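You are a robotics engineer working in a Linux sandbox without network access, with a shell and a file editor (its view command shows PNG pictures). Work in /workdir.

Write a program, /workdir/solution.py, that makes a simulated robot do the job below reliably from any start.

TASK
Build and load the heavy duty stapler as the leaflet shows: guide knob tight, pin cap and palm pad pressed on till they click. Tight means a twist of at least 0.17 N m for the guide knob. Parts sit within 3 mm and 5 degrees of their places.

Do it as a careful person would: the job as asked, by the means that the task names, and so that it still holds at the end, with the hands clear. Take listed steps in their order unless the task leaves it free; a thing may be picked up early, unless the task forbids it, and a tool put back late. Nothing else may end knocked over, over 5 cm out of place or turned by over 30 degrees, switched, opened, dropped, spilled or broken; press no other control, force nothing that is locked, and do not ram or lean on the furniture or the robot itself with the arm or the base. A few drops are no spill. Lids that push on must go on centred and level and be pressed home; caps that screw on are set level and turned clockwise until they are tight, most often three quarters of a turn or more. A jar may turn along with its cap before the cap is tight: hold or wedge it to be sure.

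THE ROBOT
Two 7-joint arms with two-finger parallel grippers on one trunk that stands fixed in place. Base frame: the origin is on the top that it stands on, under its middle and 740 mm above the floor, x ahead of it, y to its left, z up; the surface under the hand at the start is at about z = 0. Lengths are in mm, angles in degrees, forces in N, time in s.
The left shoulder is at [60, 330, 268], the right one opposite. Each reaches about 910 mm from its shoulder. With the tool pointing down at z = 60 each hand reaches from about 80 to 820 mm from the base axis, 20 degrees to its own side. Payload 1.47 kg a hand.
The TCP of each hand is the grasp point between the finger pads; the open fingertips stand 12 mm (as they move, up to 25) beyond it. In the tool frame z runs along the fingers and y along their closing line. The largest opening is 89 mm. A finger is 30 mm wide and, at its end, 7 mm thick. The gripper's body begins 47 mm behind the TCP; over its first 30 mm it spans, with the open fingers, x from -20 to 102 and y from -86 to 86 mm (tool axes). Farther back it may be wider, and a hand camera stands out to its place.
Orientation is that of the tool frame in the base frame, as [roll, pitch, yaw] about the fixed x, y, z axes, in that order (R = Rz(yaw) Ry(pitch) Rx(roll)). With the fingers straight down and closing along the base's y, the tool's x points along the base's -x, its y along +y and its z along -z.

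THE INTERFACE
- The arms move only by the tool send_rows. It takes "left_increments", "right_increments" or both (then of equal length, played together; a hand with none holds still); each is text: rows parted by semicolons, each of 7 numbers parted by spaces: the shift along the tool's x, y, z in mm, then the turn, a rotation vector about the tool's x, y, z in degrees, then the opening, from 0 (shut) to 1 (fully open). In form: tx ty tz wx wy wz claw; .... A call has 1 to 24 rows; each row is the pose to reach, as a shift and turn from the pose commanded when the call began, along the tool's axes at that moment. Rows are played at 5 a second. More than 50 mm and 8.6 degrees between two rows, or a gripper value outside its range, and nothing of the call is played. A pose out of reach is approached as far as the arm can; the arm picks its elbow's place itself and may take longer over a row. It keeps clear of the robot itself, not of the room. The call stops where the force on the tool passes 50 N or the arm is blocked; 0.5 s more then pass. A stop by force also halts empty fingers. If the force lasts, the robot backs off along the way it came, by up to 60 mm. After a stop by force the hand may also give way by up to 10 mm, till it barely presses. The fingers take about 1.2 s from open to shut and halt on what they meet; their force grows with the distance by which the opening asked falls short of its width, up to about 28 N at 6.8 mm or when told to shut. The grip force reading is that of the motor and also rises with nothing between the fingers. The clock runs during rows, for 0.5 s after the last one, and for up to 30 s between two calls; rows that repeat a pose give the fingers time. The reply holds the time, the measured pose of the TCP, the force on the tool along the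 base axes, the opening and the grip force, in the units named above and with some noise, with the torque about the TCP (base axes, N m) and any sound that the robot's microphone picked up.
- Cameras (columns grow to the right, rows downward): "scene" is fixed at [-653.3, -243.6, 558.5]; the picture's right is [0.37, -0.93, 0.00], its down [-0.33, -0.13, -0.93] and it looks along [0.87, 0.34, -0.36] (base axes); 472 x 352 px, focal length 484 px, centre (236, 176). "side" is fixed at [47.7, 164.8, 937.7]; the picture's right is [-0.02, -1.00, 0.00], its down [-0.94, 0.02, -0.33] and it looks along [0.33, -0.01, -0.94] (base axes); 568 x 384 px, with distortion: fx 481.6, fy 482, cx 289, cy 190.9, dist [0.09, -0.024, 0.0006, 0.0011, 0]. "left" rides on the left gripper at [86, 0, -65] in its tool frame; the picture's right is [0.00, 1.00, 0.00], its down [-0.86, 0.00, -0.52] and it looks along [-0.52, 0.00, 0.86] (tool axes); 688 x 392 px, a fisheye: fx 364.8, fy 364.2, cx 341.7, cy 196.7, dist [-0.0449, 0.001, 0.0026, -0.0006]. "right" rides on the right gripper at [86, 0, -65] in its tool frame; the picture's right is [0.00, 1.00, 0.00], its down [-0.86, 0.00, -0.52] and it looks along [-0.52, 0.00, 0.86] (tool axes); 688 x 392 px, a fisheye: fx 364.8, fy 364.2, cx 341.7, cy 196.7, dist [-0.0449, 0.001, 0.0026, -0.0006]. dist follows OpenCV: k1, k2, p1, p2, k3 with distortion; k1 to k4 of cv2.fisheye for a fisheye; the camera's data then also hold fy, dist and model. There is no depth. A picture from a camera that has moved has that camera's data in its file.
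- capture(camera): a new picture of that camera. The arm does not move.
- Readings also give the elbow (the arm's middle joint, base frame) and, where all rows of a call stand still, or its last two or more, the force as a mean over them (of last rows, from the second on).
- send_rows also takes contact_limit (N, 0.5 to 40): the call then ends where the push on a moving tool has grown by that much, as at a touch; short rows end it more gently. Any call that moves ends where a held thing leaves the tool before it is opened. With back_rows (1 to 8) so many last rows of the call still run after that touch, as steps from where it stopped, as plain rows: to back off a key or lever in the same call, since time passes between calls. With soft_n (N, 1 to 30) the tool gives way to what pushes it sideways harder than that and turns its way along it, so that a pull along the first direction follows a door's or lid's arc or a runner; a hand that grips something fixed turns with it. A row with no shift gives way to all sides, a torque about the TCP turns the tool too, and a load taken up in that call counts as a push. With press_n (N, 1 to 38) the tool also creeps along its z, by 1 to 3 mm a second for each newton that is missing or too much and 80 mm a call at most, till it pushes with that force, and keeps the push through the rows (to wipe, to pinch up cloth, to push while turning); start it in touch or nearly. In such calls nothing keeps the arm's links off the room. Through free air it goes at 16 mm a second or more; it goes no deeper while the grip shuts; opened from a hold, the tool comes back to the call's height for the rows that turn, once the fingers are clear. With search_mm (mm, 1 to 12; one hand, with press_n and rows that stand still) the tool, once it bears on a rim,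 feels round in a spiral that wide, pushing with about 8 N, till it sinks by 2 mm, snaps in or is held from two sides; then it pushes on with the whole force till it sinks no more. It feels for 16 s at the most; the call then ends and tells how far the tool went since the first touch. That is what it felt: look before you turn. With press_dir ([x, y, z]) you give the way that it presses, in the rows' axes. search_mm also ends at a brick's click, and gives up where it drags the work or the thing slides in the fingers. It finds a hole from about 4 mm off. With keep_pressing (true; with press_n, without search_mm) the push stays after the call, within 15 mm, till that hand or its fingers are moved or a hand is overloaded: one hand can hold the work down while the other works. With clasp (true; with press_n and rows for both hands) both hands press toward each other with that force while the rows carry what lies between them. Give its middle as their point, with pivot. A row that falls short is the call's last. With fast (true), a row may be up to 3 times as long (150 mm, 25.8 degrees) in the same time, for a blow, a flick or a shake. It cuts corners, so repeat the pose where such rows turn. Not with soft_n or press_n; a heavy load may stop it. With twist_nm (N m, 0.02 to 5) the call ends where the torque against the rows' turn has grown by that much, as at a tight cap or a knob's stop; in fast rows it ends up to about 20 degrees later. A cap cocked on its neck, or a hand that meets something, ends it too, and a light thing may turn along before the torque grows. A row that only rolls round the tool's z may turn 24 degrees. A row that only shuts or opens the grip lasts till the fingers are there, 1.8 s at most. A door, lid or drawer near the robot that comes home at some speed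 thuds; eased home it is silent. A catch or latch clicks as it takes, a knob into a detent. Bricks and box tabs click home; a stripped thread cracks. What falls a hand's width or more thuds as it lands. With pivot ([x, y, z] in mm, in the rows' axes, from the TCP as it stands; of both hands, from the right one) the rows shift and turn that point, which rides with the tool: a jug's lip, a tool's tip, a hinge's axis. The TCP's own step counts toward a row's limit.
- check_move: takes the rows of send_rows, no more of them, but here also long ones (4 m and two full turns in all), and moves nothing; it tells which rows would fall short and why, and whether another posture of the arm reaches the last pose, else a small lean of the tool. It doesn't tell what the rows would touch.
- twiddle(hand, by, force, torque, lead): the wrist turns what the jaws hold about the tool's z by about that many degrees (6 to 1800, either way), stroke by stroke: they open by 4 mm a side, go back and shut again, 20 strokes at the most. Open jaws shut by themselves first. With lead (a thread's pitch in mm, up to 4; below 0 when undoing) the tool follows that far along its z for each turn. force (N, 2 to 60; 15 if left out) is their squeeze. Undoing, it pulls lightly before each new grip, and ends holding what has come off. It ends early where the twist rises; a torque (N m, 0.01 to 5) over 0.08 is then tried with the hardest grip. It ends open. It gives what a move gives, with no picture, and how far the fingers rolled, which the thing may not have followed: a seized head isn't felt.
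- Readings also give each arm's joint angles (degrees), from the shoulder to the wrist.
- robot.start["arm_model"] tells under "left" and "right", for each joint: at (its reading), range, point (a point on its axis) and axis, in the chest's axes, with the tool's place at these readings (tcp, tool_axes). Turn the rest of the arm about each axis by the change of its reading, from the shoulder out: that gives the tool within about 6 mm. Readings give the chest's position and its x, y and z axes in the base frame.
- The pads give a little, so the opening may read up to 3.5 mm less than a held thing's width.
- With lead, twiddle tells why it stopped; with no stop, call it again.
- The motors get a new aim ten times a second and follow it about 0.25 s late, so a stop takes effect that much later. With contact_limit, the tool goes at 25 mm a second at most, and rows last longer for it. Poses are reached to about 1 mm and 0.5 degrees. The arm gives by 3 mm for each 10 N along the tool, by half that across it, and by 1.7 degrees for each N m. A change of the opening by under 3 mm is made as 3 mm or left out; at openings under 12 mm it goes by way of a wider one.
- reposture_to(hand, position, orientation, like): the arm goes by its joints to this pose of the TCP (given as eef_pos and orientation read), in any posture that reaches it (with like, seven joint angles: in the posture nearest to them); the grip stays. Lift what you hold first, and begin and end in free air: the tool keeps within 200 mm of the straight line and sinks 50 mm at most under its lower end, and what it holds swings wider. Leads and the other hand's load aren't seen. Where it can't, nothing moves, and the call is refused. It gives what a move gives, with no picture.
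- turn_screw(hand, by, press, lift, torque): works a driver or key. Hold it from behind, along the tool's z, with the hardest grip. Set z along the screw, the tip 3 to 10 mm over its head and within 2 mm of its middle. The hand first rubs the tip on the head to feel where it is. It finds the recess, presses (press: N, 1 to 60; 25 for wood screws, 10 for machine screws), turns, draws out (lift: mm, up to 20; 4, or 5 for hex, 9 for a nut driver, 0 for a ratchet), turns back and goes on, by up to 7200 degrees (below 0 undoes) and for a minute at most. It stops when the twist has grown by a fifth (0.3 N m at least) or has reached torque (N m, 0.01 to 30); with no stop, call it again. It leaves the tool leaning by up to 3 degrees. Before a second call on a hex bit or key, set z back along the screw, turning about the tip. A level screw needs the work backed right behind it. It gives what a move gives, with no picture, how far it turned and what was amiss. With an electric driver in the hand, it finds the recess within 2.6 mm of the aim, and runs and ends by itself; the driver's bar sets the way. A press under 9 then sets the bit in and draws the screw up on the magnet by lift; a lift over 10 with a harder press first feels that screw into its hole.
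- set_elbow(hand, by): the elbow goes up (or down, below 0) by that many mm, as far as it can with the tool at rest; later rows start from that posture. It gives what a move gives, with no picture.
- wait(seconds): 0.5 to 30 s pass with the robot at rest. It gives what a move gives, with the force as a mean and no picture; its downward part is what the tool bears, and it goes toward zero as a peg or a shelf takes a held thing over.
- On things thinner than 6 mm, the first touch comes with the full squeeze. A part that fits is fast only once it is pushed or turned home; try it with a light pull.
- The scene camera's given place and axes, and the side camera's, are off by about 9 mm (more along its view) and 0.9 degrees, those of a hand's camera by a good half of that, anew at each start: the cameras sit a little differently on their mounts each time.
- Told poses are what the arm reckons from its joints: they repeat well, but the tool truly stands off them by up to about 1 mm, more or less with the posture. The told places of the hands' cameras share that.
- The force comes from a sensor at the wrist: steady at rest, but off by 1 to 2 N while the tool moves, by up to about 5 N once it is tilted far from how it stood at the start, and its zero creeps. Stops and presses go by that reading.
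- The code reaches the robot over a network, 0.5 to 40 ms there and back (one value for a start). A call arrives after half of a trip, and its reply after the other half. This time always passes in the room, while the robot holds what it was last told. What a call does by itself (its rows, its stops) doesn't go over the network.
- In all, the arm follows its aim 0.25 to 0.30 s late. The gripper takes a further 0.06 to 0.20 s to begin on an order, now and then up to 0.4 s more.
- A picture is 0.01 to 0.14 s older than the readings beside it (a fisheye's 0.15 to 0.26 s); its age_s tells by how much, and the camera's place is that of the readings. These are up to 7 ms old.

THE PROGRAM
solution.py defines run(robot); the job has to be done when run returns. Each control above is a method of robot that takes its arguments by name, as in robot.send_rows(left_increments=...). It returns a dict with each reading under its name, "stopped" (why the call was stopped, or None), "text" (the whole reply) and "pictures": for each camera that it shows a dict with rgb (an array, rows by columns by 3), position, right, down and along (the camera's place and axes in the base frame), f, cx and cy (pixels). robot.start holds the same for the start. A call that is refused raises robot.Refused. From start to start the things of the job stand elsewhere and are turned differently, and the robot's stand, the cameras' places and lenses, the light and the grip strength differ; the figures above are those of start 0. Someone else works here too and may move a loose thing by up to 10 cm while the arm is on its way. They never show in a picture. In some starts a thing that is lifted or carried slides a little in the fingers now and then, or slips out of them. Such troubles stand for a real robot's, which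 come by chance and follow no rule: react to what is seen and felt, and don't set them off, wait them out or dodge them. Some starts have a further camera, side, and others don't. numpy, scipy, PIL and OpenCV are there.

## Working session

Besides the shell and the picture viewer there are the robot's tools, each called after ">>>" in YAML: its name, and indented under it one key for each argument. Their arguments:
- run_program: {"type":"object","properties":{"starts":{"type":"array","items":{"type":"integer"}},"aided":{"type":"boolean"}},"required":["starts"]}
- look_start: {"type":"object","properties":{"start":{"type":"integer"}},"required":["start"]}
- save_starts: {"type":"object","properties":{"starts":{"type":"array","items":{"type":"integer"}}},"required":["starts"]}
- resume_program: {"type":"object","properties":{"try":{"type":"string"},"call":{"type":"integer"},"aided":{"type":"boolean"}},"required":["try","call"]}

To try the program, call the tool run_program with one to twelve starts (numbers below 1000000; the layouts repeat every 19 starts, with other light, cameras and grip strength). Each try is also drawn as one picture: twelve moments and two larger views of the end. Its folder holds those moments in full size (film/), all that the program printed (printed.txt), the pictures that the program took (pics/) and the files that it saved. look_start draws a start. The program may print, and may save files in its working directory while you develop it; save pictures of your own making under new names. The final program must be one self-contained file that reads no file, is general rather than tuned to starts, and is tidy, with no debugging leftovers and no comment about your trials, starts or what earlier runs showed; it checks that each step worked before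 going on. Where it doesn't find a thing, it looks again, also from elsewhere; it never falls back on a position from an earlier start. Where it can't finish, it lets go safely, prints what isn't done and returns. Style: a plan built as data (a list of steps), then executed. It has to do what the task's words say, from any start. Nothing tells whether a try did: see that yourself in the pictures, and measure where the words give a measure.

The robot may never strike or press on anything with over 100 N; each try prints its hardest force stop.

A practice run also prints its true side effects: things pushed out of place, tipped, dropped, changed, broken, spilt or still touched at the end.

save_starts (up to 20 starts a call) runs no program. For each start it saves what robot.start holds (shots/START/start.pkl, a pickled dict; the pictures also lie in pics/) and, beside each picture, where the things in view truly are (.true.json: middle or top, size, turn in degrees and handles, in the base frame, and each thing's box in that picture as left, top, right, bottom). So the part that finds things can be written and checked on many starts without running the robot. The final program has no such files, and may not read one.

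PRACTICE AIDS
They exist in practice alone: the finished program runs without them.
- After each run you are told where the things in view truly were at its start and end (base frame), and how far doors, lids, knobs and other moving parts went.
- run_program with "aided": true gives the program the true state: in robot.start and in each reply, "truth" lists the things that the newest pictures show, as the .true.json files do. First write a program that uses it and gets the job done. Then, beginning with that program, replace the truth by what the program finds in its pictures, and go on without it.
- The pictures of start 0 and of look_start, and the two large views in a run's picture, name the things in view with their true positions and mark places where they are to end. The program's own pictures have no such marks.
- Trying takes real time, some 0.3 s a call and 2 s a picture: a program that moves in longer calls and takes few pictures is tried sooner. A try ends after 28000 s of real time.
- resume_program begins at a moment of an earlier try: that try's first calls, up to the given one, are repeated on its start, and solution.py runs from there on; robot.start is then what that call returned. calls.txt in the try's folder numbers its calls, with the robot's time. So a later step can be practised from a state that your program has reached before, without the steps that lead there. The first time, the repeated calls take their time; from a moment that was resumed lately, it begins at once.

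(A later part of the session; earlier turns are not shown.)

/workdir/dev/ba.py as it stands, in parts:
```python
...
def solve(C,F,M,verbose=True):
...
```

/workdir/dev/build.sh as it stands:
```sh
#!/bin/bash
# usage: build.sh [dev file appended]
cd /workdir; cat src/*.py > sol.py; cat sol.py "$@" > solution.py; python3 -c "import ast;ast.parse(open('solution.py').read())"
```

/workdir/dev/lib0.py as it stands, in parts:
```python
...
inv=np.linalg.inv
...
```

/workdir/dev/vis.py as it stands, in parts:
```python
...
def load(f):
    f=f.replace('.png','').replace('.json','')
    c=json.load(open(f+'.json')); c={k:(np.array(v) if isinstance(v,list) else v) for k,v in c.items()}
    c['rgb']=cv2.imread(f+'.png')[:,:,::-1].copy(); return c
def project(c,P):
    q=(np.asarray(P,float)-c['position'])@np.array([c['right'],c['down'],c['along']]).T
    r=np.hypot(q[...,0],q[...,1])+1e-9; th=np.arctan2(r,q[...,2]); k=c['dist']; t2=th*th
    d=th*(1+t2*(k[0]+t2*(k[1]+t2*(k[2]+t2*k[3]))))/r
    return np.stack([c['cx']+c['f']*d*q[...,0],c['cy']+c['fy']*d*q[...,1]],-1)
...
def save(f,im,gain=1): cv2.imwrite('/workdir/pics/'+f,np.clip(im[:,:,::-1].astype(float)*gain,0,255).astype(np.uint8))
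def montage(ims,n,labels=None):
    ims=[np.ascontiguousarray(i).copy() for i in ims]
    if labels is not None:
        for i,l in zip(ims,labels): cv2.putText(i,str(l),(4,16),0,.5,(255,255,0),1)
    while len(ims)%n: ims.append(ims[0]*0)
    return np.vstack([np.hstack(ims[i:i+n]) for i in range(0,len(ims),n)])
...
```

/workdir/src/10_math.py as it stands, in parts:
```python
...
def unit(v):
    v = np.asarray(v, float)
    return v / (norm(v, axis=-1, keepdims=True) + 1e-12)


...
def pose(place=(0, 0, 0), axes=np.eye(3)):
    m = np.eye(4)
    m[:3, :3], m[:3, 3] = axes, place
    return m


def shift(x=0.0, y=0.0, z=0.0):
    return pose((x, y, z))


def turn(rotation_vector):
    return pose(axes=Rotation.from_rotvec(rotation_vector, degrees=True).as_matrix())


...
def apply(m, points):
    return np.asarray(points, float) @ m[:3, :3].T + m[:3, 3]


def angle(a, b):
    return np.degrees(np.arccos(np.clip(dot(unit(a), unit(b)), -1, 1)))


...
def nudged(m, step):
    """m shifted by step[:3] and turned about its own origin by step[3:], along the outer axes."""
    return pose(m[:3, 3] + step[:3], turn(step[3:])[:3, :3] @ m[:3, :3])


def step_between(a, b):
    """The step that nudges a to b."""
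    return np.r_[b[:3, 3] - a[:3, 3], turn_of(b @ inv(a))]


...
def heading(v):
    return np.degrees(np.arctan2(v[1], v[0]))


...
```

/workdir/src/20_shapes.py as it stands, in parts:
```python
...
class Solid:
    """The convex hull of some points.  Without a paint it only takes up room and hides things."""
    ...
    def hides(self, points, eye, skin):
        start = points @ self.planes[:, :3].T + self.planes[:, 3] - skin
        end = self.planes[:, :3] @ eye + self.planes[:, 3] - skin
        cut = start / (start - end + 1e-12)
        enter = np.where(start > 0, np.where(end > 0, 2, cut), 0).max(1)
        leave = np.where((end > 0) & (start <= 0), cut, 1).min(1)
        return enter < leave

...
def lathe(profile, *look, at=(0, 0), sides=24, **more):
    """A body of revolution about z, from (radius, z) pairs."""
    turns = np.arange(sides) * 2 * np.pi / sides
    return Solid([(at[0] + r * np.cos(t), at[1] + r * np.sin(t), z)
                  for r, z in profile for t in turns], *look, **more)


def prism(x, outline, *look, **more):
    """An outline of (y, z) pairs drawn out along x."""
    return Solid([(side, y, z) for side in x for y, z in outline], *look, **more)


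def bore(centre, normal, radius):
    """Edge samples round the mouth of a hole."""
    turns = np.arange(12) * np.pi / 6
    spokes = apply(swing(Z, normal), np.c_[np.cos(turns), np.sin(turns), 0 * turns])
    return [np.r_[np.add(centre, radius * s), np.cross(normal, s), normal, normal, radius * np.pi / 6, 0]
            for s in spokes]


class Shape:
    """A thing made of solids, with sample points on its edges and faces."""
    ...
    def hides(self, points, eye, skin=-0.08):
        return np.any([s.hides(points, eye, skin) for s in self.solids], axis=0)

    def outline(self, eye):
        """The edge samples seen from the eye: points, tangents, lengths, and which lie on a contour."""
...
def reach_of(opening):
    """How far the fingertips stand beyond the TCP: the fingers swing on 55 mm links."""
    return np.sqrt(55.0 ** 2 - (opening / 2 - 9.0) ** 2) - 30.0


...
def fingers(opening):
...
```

```bash
cd /workdir && cat > src/40_view.py <<'E'
# ---------------------------------------------------------------- pictures

def sample(image, pixels):
    """Values of an image between its pixels; pixels is an array of rows by columns by 2."""
    return cv2.remap(image, pixels.astype(np.float32), None, cv2.INTER_LINEAR)


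class Camera:
    """A hand camera: its pose in the tool frame and its colour cast, both found as the job goes on."""

    def __init__(self, picture, tool):
        axes = Rotation.from_matrix(np.c_[picture["right"], picture["down"], picture["along"]]).as_matrix()
        self.mount = inv(tool) @ pose(picture["position"], axes)
        self.focal = np.array([picture["f"], picture["fy"]])
        self.centre = np.array([picture["cx"], picture["cy"]])
        self.distortion = np.r_[picture["dist"][::-1], 1]
        self.size = np.array(picture["rgb"].shape[1::-1])
        self.wood = np.zeros(2)

    def project(self, points):
        off_axis = np.hypot(points[..., 0], points[..., 1]) + 1e-9
        theta = np.arctan2(off_axis, points[..., 2])
        scale = theta * np.polyval(self.distortion, np.minimum(theta, 1.6) ** 2) / off_axis
        return self.centre + self.focal * points[..., :2] * scale[..., None]


class View:
    """A picture, with the pose and opening that the hand had."""

    def __init__(self, camera, rgb, tool, opening):
        self.camera, self.rgb, self.tool = camera, rgb, tool
        self.blockers = [(fingers(round(opening, 1)), tool)]
        level = cv2.GaussianBlur(rgb.astype(np.float32), (0, 0), 0.7)
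        channels = level @ np.float32([[1, 1, 1], [3.5, -3.5, 0], [1.5, 1.5, -3]]).T / 3
        self.slopes = [cv2.Sobel(channels, -1, 1 - k, k, scale=1 / 8) for k in (0, 1)]
        self.grain = np.median(norm(self.slopes[0], axis=2))

    @property
    def frame(self):
        return self.tool @ self.camera.mount

    @property
    def eye(self):
        return self.frame[:3, 3]

    def project(self, points):
        return self.camera.project(apply(inv(self.frame), points))

    def frames(self, pixels, margin=4):
        return np.all((pixels > margin) & (pixels < self.camera.size - 1 - margin), axis=-1)

    def sees(self, points, blockers):
        seen = self.frames(self.project(points))
        for shape, place in blockers:
            back = inv(place)
            seen[seen] = ~shape.hides(apply(back, points[seen]), apply(back, self.eye), skin=0.7)
        return seen

    def edge_geometry(self, points, tangents):
        """For edge samples: pixel, normal in the picture, and pixels moved along it for each mm."""
        pixels = self.project(points)
        along = unit(self.project(points + 0.1 * tangents) - pixels)
        normals = along[..., ::-1] * (1, -1)
        across = unit(np.cross(points - self.eye, tangents))
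        rate = dot(self.project(points + 0.1 * across) - pixels, normals) / 0.1
        return pixels, normals, across * rate[..., None]

    def match_edges(self, shape, place, blockers, spread):
        """Look for the shape's edges within about `spread` pixels of where they should be."""
        points, tangents, lengths, contour = shape.outline(apply(inv(place), self.eye))
        points, tangents = apply(place, points), tangents @ place[:3, :3].T
        seen = self.sees(points, [b for b in self.blockers if b[0] is not shape] + list(blockers))
        if seen.sum() < 4:
            return None
        pixels, normals, rates = self.edge_geometry(points[seen], tangents[seen])
        along = normals[:, ::-1] * (1, -1)
        offsets = np.arange(-round(5 * spread) - 2, round(5 * spread) + 3) / 2
        line = pixels[:, None] + offsets[:, None] * normals[:, None]
        dx, dy = (sum(sample(s, line + k * along[:, None]) for k in (-1.5, 0, 1.5)) / 3 for s in self.slopes)
        across, beside = (norm(dx * d[:, :1, None] + dy * d[:, 1:, None], axis=2) for d in (normals, along))
        before, here, after = across[:, :-2], across[:, 1:-1], across[:, 2:]
        power = np.maximum(here - 1.5 * beside[:, 1:-1] - 0.7 * self.grain, 0) * (here > before) * (here >= after)
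        found = offsets[1:-1] + 0.25 * np.clip((after - before) / np.maximum(2 * here - before - after, 1e-6), -1, 1)
        strength = power / (power + 4)
        best = np.arange(len(found)), np.argmax(strength * np.exp(-0.5 * (found / spread) ** 2), axis=1)
        foreshortening = norm(np.cross(unit(points[seen] - self.eye), tangents[seen]), axis=1)
        return Matches(points[seen], rates, found[best], strength[best], lengths[seen] * foreshortening, contour[seen])


@dataclass
class Matches:
    points: np.ndarray
    rates: np.ndarray
    offsets: np.ndarray
    strengths: np.ndarray
    lengths: np.ndarray
    contour: np.ndarray

    def weights(self, spread):
        return (self.strengths * self.lengths * np.where(self.contour, 1, 0.4)
                / (1 + (self.offsets / (0.6 * spread)) ** 2) ** 2)

    def jacobian(self, centre):
        """Pixels moved for each mm and degree by which the points are nudged about a centre."""
        return np.c_[self.rates, np.radians(np.cross(self.points - centre, self.rates))]


def fit(shape, place, views, blockers=(), leeway=(5, 5, 5, 10, 10, 10), spreads=(4, 3, 2, 1.5, 1.2, 1.2), axes=np.eye(3)):
    """Move the shape till its edges lie on those in the views.

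    leeway tells how far it may be from `place`, in mm and degrees along the given axes.
    """
    both = np.kron(np.eye(2), axes)
    prior = both @ np.diag(3.0 / np.square(leeway)) @ both.T
    result = place
    for spread in spreads:
        left, right = prior.copy(), prior @ step_between(result, place)
        for view in views:
            matches = view.match_edges(shape, result, blockers, spread)
            if matches:
                jacobian = matches.jacobian(result[:3, 3])
                weighted = jacobian.T * matches.weights(spread)
                left, right = left + weighted @ jacobian, right + weighted @ matches.offsets
        result = nudged(result, np.linalg.solve(left, right))
    return result


def fit_mount(camera, views, base, spreads):
    """Adjust the camera's mount and the stapler base's pose till base and fingers fit all views."""
    for spread in spreads:
        left, right = np.diag([1, 1, 1, 30, 30, 30, 1, 1, 1, 30, 30, 30.0]), np.zeros(12)
        for view in views:
            for shape, place in ((BASE, base), view.blockers[0]):
                matches = view.match_edges(shape, place, (), spread)
                if matches:
                    jacobian = np.c_[-matches.jacobian(view.eye) @ np.kron(np.eye(2), view.tool[:3, :3]),
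                                     matches.jacobian(base[:3, 3]) * (shape is BASE)]
                    weighted = jacobian.T * matches.weights(spread) * (1 if shape is BASE else FINGER_WEIGHT)
                    left, right = left + weighted @ jacobian, right + weighted @ matches.offsets
        step = np.linalg.solve(left, right)
        camera.mount, base = nudged(camera.mount, step[:6]), nudged(base, step[6:])
    return base


FINGER_WEIGHT = 0.3
E
cat > dev/tools.py <<'E'
import sys; sys.path.insert(0,'/workdir'); sys.path.insert(0,'/workdir/dev')
import pickle,glob,time,re
import sol
from sol import *
from vis import save,montage,pack,load
np.set_printoptions(suppress=True,precision=2,linewidth=170)
def calviews(run):
    """views with bundle-adjusted poses"""
    C=pickle.load(open(f'/workdir/dev/cal_{run}_left.pkl','rb'))
    log=[l for l in pickle.load(open(glob.glob(f'/workdir/runs/{run}*/log.pkl')[0],'rb')) if l.get('cam','left')=='left']
    V=[]
    for c,l in zip(C,log):
        tool=pose(l['left_eef_pos'],Rotation.from_euler('xyz',l['left_orientation'],degrees=True).as_matrix())
        V.append(View(Camera(c,tool),c['rgb'],tool,l['left_gripper_width']))
    return V
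def overlay(v,items,size=240,half=None,gam=.8,centre=None):
    sh,P=items[0][:2]; px=v.project(apply(P,sh.corners)); c=(px.min(0)+px.max(0))/2 if centre is None else np.array(centre); h=half or (px.max(0)-px.min(0)).max()*.6+6
    s=size/2/h; im=cv2.warpAffine(v.rgb,np.array([[s,0,size/2-s*c[0]],[0,s,size/2-s*c[1]]]),(size,size),flags=cv2.INTER_CUBIC)
    im=(255*(im/255)**gam).astype(np.uint8)
    for k,(sh,P) in enumerate(items):
        p=sh.outline(apply(inv(P),v.eye))[0]
        for u in ((v.project(apply(P,p))-c)*s+size/2).round().astype(int):
            if 0<=u.min() and u.max()<size-1: im[u[1]:u[1]+1+(size>300),u[0]:u[0]+1+(size>300)]=[(0,255,0),(255,0,255),(0,255,255)][min(k,2)]
    return im
def parfit(make,p0,cases,spreads=(3,2,1.5,1.2,1.2,1.2),leeway=(5,5,5,10,10,10),prior=2.):
    """cases: list of [pose,views,blockers]; fits shape parameters (dict) and the poses"""
    from scipy.spatial import cKDTree
    names=list(p0); p=np.array([p0[n] for n in names],float); n=len(p); ps=p.copy(); P0=[c[0] for c in cases]
    for sp in spreads:
        S=make(**dict(zip(names,p))); D=[make(**dict(zip(names,p+.02*e))) for e in np.eye(n)]
        N=n+6*len(cases); pr=np.r_[np.full(n,prior),np.tile(3/np.square(leeway),len(cases))]; A=np.diag(pr)
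        b=pr*np.r_[ps-p,np.concatenate([step_between(c[0],q) for c,q in zip(cases,P0)])]; res=[]
        for k,(P,V,Bl) in enumerate(cases):
            for v in V:
                Q=v.tool@P if Bl=='tool' else P
                if Bl=='tool': v.blockers=[]
                m=v.match_edges(S,Q,() if Bl=='tool' else Bl,sp)
                if not m: continue
                J=np.zeros((len(m.points),N)); J[:,n+6*k:n+6*k+6]=m.jacobian(Q[:3,3])@np.kron(np.eye(2),v.tool[:3,:3] if Bl=='tool' else np.eye(3))
                for i,d in enumerate(D):
                    q=apply(Q,d.outline(apply(inv(Q),v.eye))[0]); ds,j=cKDTree(q).query(m.points)
                    J[:,i]=dot(q[j]-m.points,m.rates)/.02*(ds<.06)
                W=J.T*m.weights(sp); A+=W@J; b+=W@m.offsets; res+=list(m.offsets[m.strengths>.3])
        x=np.linalg.solve(A,b); p+=x[:n]
        for k,c in enumerate(cases): c[0]=nudged(c[0],x[n+6*k:n+6*k+6])
    sd=np.sqrt(np.diag(inv(A)))[:n]
    print(' '.join('%s=%.2f(%.2f)'%t for t in zip(names,p,sd)),'med|r| %.2f'%np.median(np.abs(res)))
    return make(**dict(zip(names,p)))
def desc(P): return '%s yaw %.2f tilt %.2f'%(P[:3,3].round(2),heading(P[:3,0]),angle(P[:3,2],Z))
E
cat > dev/pf1.py <<'E'
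from tools import *
A=calviews('005');C=calviews('006')
print([step_between(A[0].camera.mount,v.camera.mount) for v in (A[9],C[5])]); print(np.mean([v.camera.mount for v in A],0))
def base(W,L,H,f,R,yi,yo,xo,xi,zf,zt,xt,xu,yg,zg,py,px,sy,sz,sr,by,bz,br,hy,hz,hr,pz):
  return Shape(
    [Solid([(x * (W-R + R * np.cos(t)), y * (L-R + R * np.sin(t)), z) for x in SIDES for y in SIDES
            for t in np.linspace(0, np.pi / 2, 6) for z in (H, 18)], "slate", f),
     box(xi, (yi, yo), (18, 54), "slate"),
     box(xi, (136, yo), (54, 68), "slate", edged=False),
     lathe([(sr, 18), (sr, sz-1), (sr-1, sz)], "steel", at=(0, sy), sides=12),
     lathe([(br, 18), (br, bz-1.5), (br-1.2, bz)], "slate", at=(0, by), sides=16)]
    + [solid for s in SIDES for solid in (
        lathe([(2.5, 18), (2.5, pz-1.5), (1.3, pz)], "steel", at=(px * s, py), sides=12),
        box((xi * s, xo * s), (yi, yo), (18, zf), "slate"),
        Solid([(x * s, y, z) for x, z in ((xi, zf), (xo, zf), (xt, zt), (xu, zt))
               for y in (yi, yo)], "slate"),
        prism((xi * s, xo * s), [(yg, 18), (yi, 18), (yi, zg)], "slate"))],
    [bore((xo*s,hy,hz), s * X, hr) for s in SIDES], spacing=3.0)
cs=[[shift(352,133,0)@turn(-131*Z),A[:20]+C[:18],[]]]
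S=parfit(base,dict(W=36,L=140,H=0,f=1,R=10,yi=96,yo=140,xo=21.2,xi=17.2,zf=78,zt=84,xt=20.2,xu=22.7,yg=51,zg=56,py=-124,px=11,sy=-78,sz=33,sr=2.8,by=-50,bz=33.5,br=5.75,hy=118,hz=68,hr=4.3,pz=25.5),cs); print(desc(cs[0][0]))
ims=[overlay(v,[(S,cs[0][0])],450,90,.6,v.project(apply(cs[0][0],p))) for v,p in((C[13],HINGE),(C[16],HINGE),(A[9],[0,-95,20]))]
def mag(nw,ny,nz,nb,w,wi,top,bot,fl,c0,c1,cy,cz,hy,hz,hr,e):
  return Shape(
    [box(nw, (-e, ny), (nb, nz), "steel", 0.5), box(w, (ny, e), (-12, fl), "steel"),
     box(wi, (c0, c1), (fl, bot), "steel"), lathe([(3, -16), (4, -12)], at=(0, -50), sides=8)]
    + [solid for s in SIDES for solid in (box((wi * s, w * s), (ny, cy), (fl, top), "steel"),
                                          box((wi * s, w * s), (cy, e), (fl, cz), "steel"))],
    [bore((w * s, hy, hz), s * X, hr) for s in SIDES], spacing=2.5)
LV=shift(196,9,48)@turn(-135*Z)
cs=[[shift(243,51,30)@turn(-135*Z),A[8:20]+C[:18],[(LEVER,LV),(BASE,cs[0][0])]]]
S=parfit(mag,dict(nw=11,ny=-122,nz=14,nb=-14,w=10,wi=7.3,top=1,bot=.9,fl=-9,c0=45,c1=48,cy=100,cz=12,hy=118,hz=2,hr=4.3,e=135),cs); print(desc(cs[0][0]))
ims+=[overlay(v,[(S,cs[0][0])],450,90,.8,v.project(apply(cs[0][0],p))) for v,p in((C[11],[0,95,0]),)]
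def lev(w,e,a,b,k,c,d,g,h,i,j,sy,sz,sr,lo,l0,l1,lz,cy,cz,hy,hz,hr,f):
  return Shape(
    [prism((-w, w), outline, "blue", f) for outline in (
        [(-e, a), (-e, b), (k, c), (k, d)],
        [(k, d), (k, c), (-18, g), (-18, h)],
        [(-18, h), (-18, g), (e, i), (e, j), (cy, j)])]
    + [lathe([(sr, 24.5), (sr, sz-2), (2.3, sz)], "steel", at=(0, sy), sides=12), box(6, (-124, -118), (-4, 12))]
    + [solid for s in SIDES for solid in (box((8 * s, lo * s), (l0, l1), (lz, 4), "blue", 0.5),
                                          box((12.5 * s, w * s), (cy, e), (cz, j), "blue", 0.5))],
    [bore((w * s, hy, hz), s * X, hr) for s in SIDES], spacing=3.0)
cs=[[LV,A[8:20]+C[:18],[(MAGAZINE,cs[0][0]),cs[0][2][1]]]]
S=parfit(lev,dict(w=16.5,e=138,a=12,b=24.5,k=-100,c=24.5,d=11,g=16,h=2,i=-1,j=-7,sy=-117,sz=32,sr=4,lo=16,l0=-33,l1=-21,lz=-22,cy=103,cz=-31,hy=121,hz=-21,hr=4.3,f=1.5),cs,leeway=(5,5,.01,.1,.1,5)); print(desc(cs[0][0]))
save('m.png',montage(ims,4))
for w,V in ((89,A+C[:18]),(52.8,C[19:20]),(26.9,C[20:21]),(0,C[21:])):
  def fin(t,hw,r,y0,y1):
    tip, half = reach_of(w)+t, w / 2
    plate = [(x * a, tip - back) for x in SIDES for a, back in ((hw, 38), (hw, r), (hw-.3*r, .3*r), (hw-r, 0))]
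    return Shape([solid for s in SIDES for solid in (
        Solid([(x, s * (half + y), z) for x, z in plate for y in (y0, y1)], "black"),
        box(8, (s * (half + y1), s * (half + 15)), (tip - 40, tip - 9)),
        box(16, (s * (half + 2), s * (half + 18)), (tip - 58, tip - 38)))], spacing=2.4)
  cs=[[np.eye(4),V,'tool']]
  S=parfit(fin,dict(t=0,hw=15,r=3,y0=0.01,y1=7),cs,leeway=(2,2,2,.01,.01,.01),spreads=(5,3,2,1.5,1.2,1.2),prior=.3); print(w,step_between(np.eye(4),cs[0][0]))
  ims+=[overlay(V[0],[(S,V[0].tool@cs[0][0])],450,70,.5,(342+w*1.8+20,322))]
save('m.png',montage(ims,4))
E
dev/build.sh; cd dev; time python3 pf1.py
```

```text
[array([ 0.05, -0.14, -0.3 ,  0.04, -0.01,  0.1 ]), array([ 0.36,  0.17, -0.52, -0.14, -0.03,  0.04])]
[[ -0.01  -0.86  -0.51  82.69]
 [  1.    -0.01   0.01  -1.27]
 [ -0.01  -0.51   0.86 -60.34]
 [  0.     0.     0.     1.  ]]
W=35.90(0.02) L=140.54(0.06) H=2.01(0.09) f=2.03(0.10) R=10.06(0.12) yi=95.55(0.07) yo=139.73(0.07) xo=23.18(0.02) xi=17.78(0.02) zf=77.54(0.45) zt=84.20(0.06) xt=20.36(0.04) xu=23.33(0.03) yg=50.30(0.15) zg=55.89(0.11) py=-124.35(0.09) px=10.96(0.08) sy=-78.39(0.08) sz=33.25(0.17) sr=2.48(0.06) by=-51.50(0.08) bz=34.22(0.15) br=5.29(0.04) hy=117.91(0.22) hz=68.35(0.23) hr=4.25(0.17) pz=24.83(0.14) med|r| 0.33
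[352.7  132.7   -0.28] yaw -131.13 tilt 0.11
nw=10.60(0.06) ny=-121.18(0.09) nz=14.37(0.10) nb=-13.64(0.14) w=10.21(0.02) wi=7.13(0.02) top=0.27(0.04) bot=1.43(0.13) fl=-7.97(0.24) c0=43.76(0.10) c1=47.76(0.09) cy=99.56(0.09) cz=11.90(0.07) hy=117.76(0.19) hz=1.55(0.19) hr=4.51(0.14) e=134.59(0.05) med|r| 0.62
[243.29  51.65  31.13] yaw -134.96 tilt 2.21
w=16.38(0.03) e=137.37(0.04) a=11.33(0.16) b=24.64(0.14) k=-98.68(0.57) c=24.92(0.12) d=9.78(0.12) g=16.68(0.05) h=1.41(0.07) i=-0.87(0.13) j=-7.79(0.11) sy=-116.66(0.11) sz=31.89(0.19) sr=3.95(0.09) lo=16.33(0.07) l0=-32.64(0.08) l1=-20.91(0.08) lz=-21.78(0.12) cy=102.49(0.09) cz=-31.23(0.14) hy=120.44(0.23) hz=-21.16(0.26) hr=4.40(0.18) f=1.34(0.12) med|r| 0.34
[196.43   9.06  48.  ] yaw -135.03 tilt 0.03
t=0.68(0.99) hw=15.07(0.05) r=0.18(0.09) y0=1.11(0.15) y1=9.41(0.18) med|r| 0.73
89 [-2.18  0.19  0.27  0.   -0.    0.  ]
t=-0.46(1.05) hw=14.93(0.21) r=0.60(0.61) y0=0.36(0.20) y1=7.92(0.29) med|r| 0.19
52.8 [-0.82  0.08 -0.18  0.   -0.    0.  ]
t=-0.55(1.10) hw=14.85(0.32) r=1.49(0.84) y0=0.14(0.14) y1=7.40(0.23) med|r| 0.19
26.9 [-0.28  0.08 -0.22  0.   -0.    0.  ]
t=0.02(1.58) hw=14.96(1.43) r=3.01(1.71) y0=0.01(1.83) y1=6.14(0.14) med|r| 0.20
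0 [-0.02  0.08  0.01  0.   -0.    0.  ]
real	0m43.290s
user	0m43.017s
sys	0m0.432s
```

View /workdir/pics/m.png

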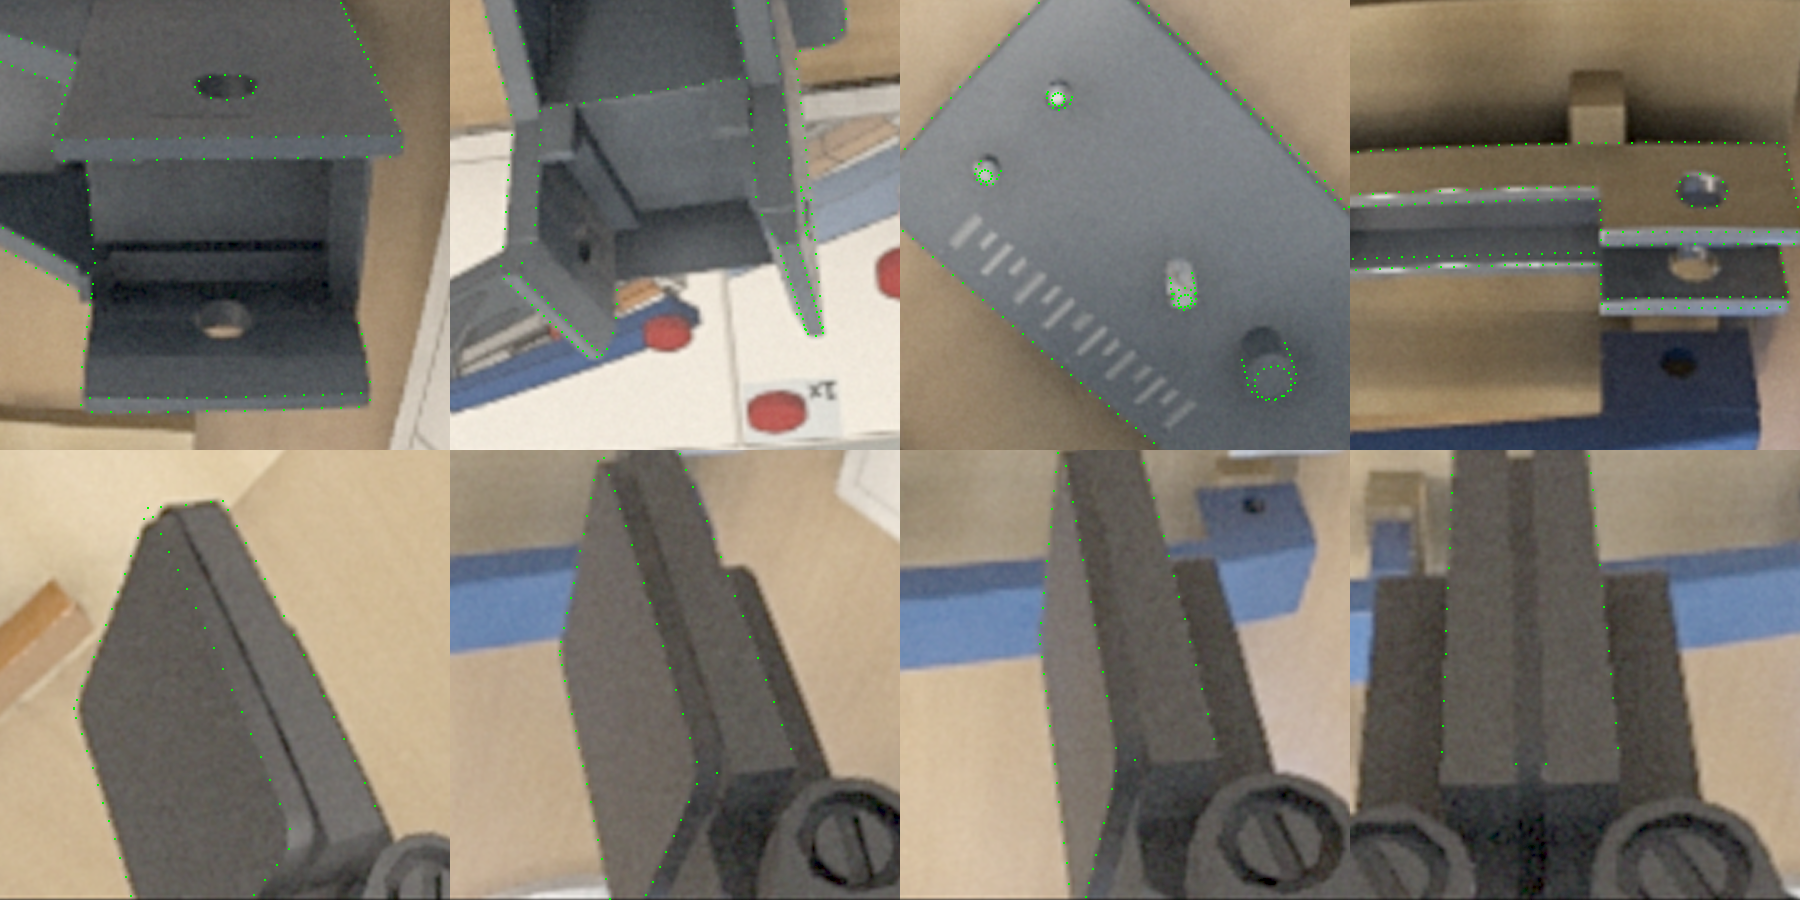

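```bash
cd /workdir/dev && cat > pf2.py <<'E'
from tools import *
A=calviews('005');C=calviews('006')
src=open('pf1.py').read()
exec(src[src.index('def base'):src.index('cs=[[shift(352')]); exec(src[src.index('def mag'):src.index('LV=')])
from functools import partial
cs=[[shift(352.4,133,0)@turn(-131.1*Z),A[8:20]+C[12:18],[]]]
S=parfit(partial(base,R=10,zt=84,xt=20.3,xu=23.3,yg=50.5,zg=56,px=11,zf=78),dict(W=36,L=140,H=1,f=1,yi=96,yo=140,xo=23.2,xi=17.5,py=-124,sy=-78,sz=33,sr=2.6,by=-51,bz=34,br=5.4,hy=118,hz=68,hr=4.3,pz=25),cs); print(desc(cs[0][0]))
BP=cs[0][0]; LV=shift(196.4,9,48)@turn(-135*Z)
cs=[[shift(243,51.6,30)@turn(-135*Z),A[8:20]+C[:18],[(LEVER,LV),(BASE,BP)]]]
S=parfit(mag,dict(nw=11,ny=-122,nz=14,nb=-14,w=10.3,wi=7.3,top=2,bot=1.9,fl=-8,c0=44,c1=48,cy=100,cz=12,hy=118,hz=2,hr=4.3,e=135),cs,leeway=(5,5,.01,.01,.01,5)); print(desc(cs[0][0]))
ims=[]
def go(make,p0,Ps,V,show,lee=(5,5,.05,.02,.02,5)):
    cs=[[P,V,[(BASE,BP)]] for P in Ps]; S=parfit(make,p0,cs,leeway=lee,prior=.5); print('   ',desc(cs[0][0]))
    for v in show: ims.append(overlay(v,[(S,cs[0][0])],290))
V=A[8:20]+A[20:24]+A[25:29]+A[30:33]+A[34:37]+A[38:42]+A[43:47]+C[14:18]
go(lambda a,b,f,h,r:Shape([box(a,b,5,"steel",f)],[bore((h*x,0,5*z),z*Z,r) for x in SIDES for z in SIDES]),dict(a=18,b=13,f=.5,h=11,r=3.4),[shift(396,464,5)@turn(-57*Z)],V,[A[22]])
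go(lambda a,b,t,z0,z1,z2,r,y:Shape([box(a,b,(-6,z0),"yellow",.4),box(a,(-b,t),(z0,z1),"yellow",.4)]+[box((36.6*s,a*s),b,(z2,-6),"yellow",.4) for s in SIDES],[bore((0,y,z0),Z,r)]),dict(a=40,b=14,t=-10,z0=0,z1=12,z2=-12,r=3.7,y=0),[shift(557,270,23)@turn(-135*Z)],V,[A[18],A[19]])
go(lambda r,z0,z1,r1,s:Shape([lathe([(r,z0),(r,z1),(r1,12)],"black"),lathe([(s,-12),(s,z0)],"black")]),dict(r=12.3,z0=2,z1=10.5,r1=9,s=6.5),[shift(453,162,20)],V,[A[11],C[17]])
go(lambda r,z1,r1:Shape([lathe([(r,-8),(r,z1),(r1,8)],"black")]),dict(r=10,z1=6.5,r1=8.5),[shift(424,222,16)],V,[C[17]])
go(lambda r,z1,z2:Shape([lathe([(r,-8),(r,z1),(13,z2),(4,8)],"red",sides=32)]),dict(r=19,z1=4,z2=6.8),[shift(432,296,16)],V,[A[11]])
go(lambda r,l:Shape([lathe([(r,-l),(r,l)],"steel",1.)]),dict(r=8.3,l=18),[shift(537,162,9)@turn(-134*Z)@turn(90*X)],V,[A[17]],(5,5,3,3,3,5))
go(lambda a,b,c:Shape([box(a,b,(9,c),"copper")]+[box((5.5*s,a*s),b,(-10,9),"copper") for s in SIDES]),dict(a=6.5,b=22.5,c=10),[shift(516,354,18)@turn(-135*Z)],V,[A[13]])
go(lambda a,y0,y1,h,b,y2,z2,z3:Shape([box(a,(y0,y1),(-10.5,h),"orange",.7),box(b,(y2,-y0),(z3,z2),"steel",.5),PUSHER.solids[2]]),dict(a=6.4,y0=-36,y1=-12,h=10.5,b=6.4,y2=32,z2=3.5,z3=-10.5),[shift(506,280,18.5)@turn(144*Z)],V,[A[41],A[18]])
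go(lambda r,z0,l,s,t,u:Shape([lathe([(r,z0),(r,l-1),(r-1,l)],"steel"),lathe([(t,-l),(s,u),(s,z0)],"steel",sides=16)]),dict(r=9,z0=21.5,l=35.5,s=3,t=1.7,u=-32),[shift(383,333,24)@turn(-135*Z)@turn(90*Y)],V,[A[44]],(5,5,3,3,3,5))
M=np.mean([v.camera.mount for v in A+C],0); M[:3,:3]=Rotation.from_matrix(M[:3,:3]).as_matrix()
for v in A+C: v.camera.mount=M
def fin(w,t,a,b,c,r1,r2,y0,p,q):
    tip, half = reach_of(w)+t, w / 2
    def plate(hw,r,c): return [(x * k, tip -c- back) for x in SIDES for k, back in ((hw, 37), (hw, r), (hw-.3*r, .3*r), (hw-r, 0))]
    return Shape([solid for s in SIDES for solid in (
        Solid([(x, s * (half + y), z) for x, z in plate(a,r1,c) for y in (y0, p)], "black"),
        Solid([(x, s * (half + y), z) for x, z in plate(b,r2,0) for y in (p, q)], "black"),
        box(8, (s * (half + q), s * (half + 15)), (tip - 40, tip - 9)),
        box(16, (s * (half + 2), s * (half + 18)), (tip - 58, tip - 38)))], spacing=2.4)
sol.Matches.weights=lambda self,spread:(self.strengths*self.lengths*(self.strengths>.5)*self.contour/(1+(self.offsets/(.6*spread))**2)**2)
for w,V in ((89,A[20:48:3]),(52.8,C[19:20]*3),(26.9,C[20:21]*3),(0,C[21:]*3)):
  cs=[[np.eye(4),V,'tool']]
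  S=parfit(partial(fin,w),dict(t=0,a=15,b=15.5,c=.5,r1=3,r2=3,y0=0.01,p=1.2,q=7),cs,leeway=(.001,2,.001,.01,.01,.01),spreads=(5,3,2,1.5,1.2,1.2),prior=1); print(w,step_between(np.eye(4),cs[0][0]))
  if w in(89,26.9): ims+=[overlay(V[0],[(S,V[0].tool@cs[0][0])],290,50,.5,(342+w*1.6+15,290+w/4))]
save('m.png',montage(ims,5))
E
time python3 pf2.py
```

```text
W=35.90(0.02) L=140.50(0.06) H=1.71(0.11) f=2.44(0.10) yi=95.80(0.08) yo=139.87(0.07) xo=23.19(0.03) xi=17.77(0.03) py=-124.26(0.11) sy=-78.23(0.10) sz=33.01(0.19) sr=2.64(0.06) by=-51.44(0.09) bz=34.15(0.15) br=5.23(0.05) hy=118.01(0.22) hz=68.00(0.22) hr=4.45(0.16) pz=24.65(0.17) med|r| 0.37
[352.57 132.72  -0.09] yaw -131.12 tilt 0.12
nw=10.79(0.06) ny=-121.37(0.10) nz=15.24(0.08) nb=-12.74(0.14) w=10.74(0.01) wi=7.91(0.02) top=2.55(0.02) bot=2.71(0.14) fl=-7.09(0.24) c0=43.54(0.10) c1=47.66(0.09) cy=99.33(0.09) cz=13.47(0.05) hy=117.49(0.19) hz=3.07(0.19) hr=4.61(0.14) e=134.75(0.04) med|r| 0.55
[243.14  51.33  30.01] yaw -135.05 tilt 0.00
a=18.04(0.05) b=12.74(0.05) f=0.68(0.16) h=11.06(0.10) r=2.92(0.08) med|r| 0.57
    [395.45 464.48   4.97] yaw -57.57 tilt 0.00
a=39.92(0.04) b=13.96(0.02) t=-10.54(0.03) z0=-0.87(0.06) z1=11.02(0.06) z2=-12.26(0.12) r=3.49(0.08) y=-0.04(0.12) med|r| 0.25
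    [556.9  270.33  23.01] yaw -135.03 tilt 0.00
r=12.79(0.03) z0=1.58(0.12) z1=9.55(0.10) r1=10.77(0.08) s=7.31(0.06) med|r| 0.39
    [453.   162.2   19.98] yaw 2.30 tilt 0.00
r=9.96(0.03) z1=6.03(0.17) r1=9.02(0.05) med|r| 0.40
    [424.   222.32  15.94] yaw -0.97 tilt 0.00
r=18.91(0.02) z1=2.06(0.06) z2=6.48(0.22) med|r| 0.25
    [431.73 296.58  15.93] yaw 0.82 tilt 0.00
r=8.89(0.04) l=17.79(0.05) med|r| 0.49
    [536.37 162.08   8.07] yaw -134.26 tilt 90.45
a=6.33(0.02) b=22.52(0.03) c=9.19(0.07) med|r| 0.43
    [515.91 353.74  17.96] yaw -135.24 tilt 0.00
a=6.35(0.03) y0=-35.99(0.04) y1=-12.16(0.07) h=9.51(0.07) b=6.33(0.06) y2=31.89(0.07) z2=0.78(0.11) z3=-11.38(0.16) med|r| 0.31
    [505.96 280.28  18.48] yaw 144.22 tilt 0.00
r=9.48(0.04) z0=21.61(0.12) l=35.25(0.09) s=3.29(0.03) t=1.42(0.24) u=-32.23(0.29) med|r| 0.60
    [383.   333.37  23.99] yaw 101.62 tilt 91.21
t=0.64(0.27) a=14.71(0.15) b=15.83(0.27) c=1.62(0.32) r1=2.71(0.25) r2=4.61(0.52) y0=-0.05(0.06) p=1.77(0.12) q=7.53(0.21) med|r| 0.20
89 [ 0.    0.14  0.   -0.   -0.   -0.  ]
t=-0.29(0.20) a=14.89(0.24) b=15.70(0.23) c=0.65(0.17) r1=3.31(0.51) r2=3.00(0.61) y0=0.10(0.05) p=0.32(0.06) q=7.00(0.12) med|r| 0.26
52.8 [-0.   -0.02 -0.    0.    0.   -0.  ]
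t=-0.15(0.64) a=15.28(0.35) b=15.48(0.59) c=0.22(0.65) r1=2.94(0.87) r2=3.17(0.83) y0=0.16(0.05) p=0.46(0.33) q=7.07(0.18) med|r| 0.36
26.9 [-0.   -0.01 -0.    0.    0.    0.  ]
t=-0.23(0.72) a=14.66(0.77) b=15.59(0.66) c=0.78(0.85) r1=3.19(0.94) r2=2.83(0.90) y0=0.01(1.00) p=1.18(0.29) q=6.07(0.07) med|r| 0.18
0 [-0.    0.02 -0.    0.   -0.    0.  ]
real	0m35.488s
user	0m35.261s
sys	0m0.396s
```

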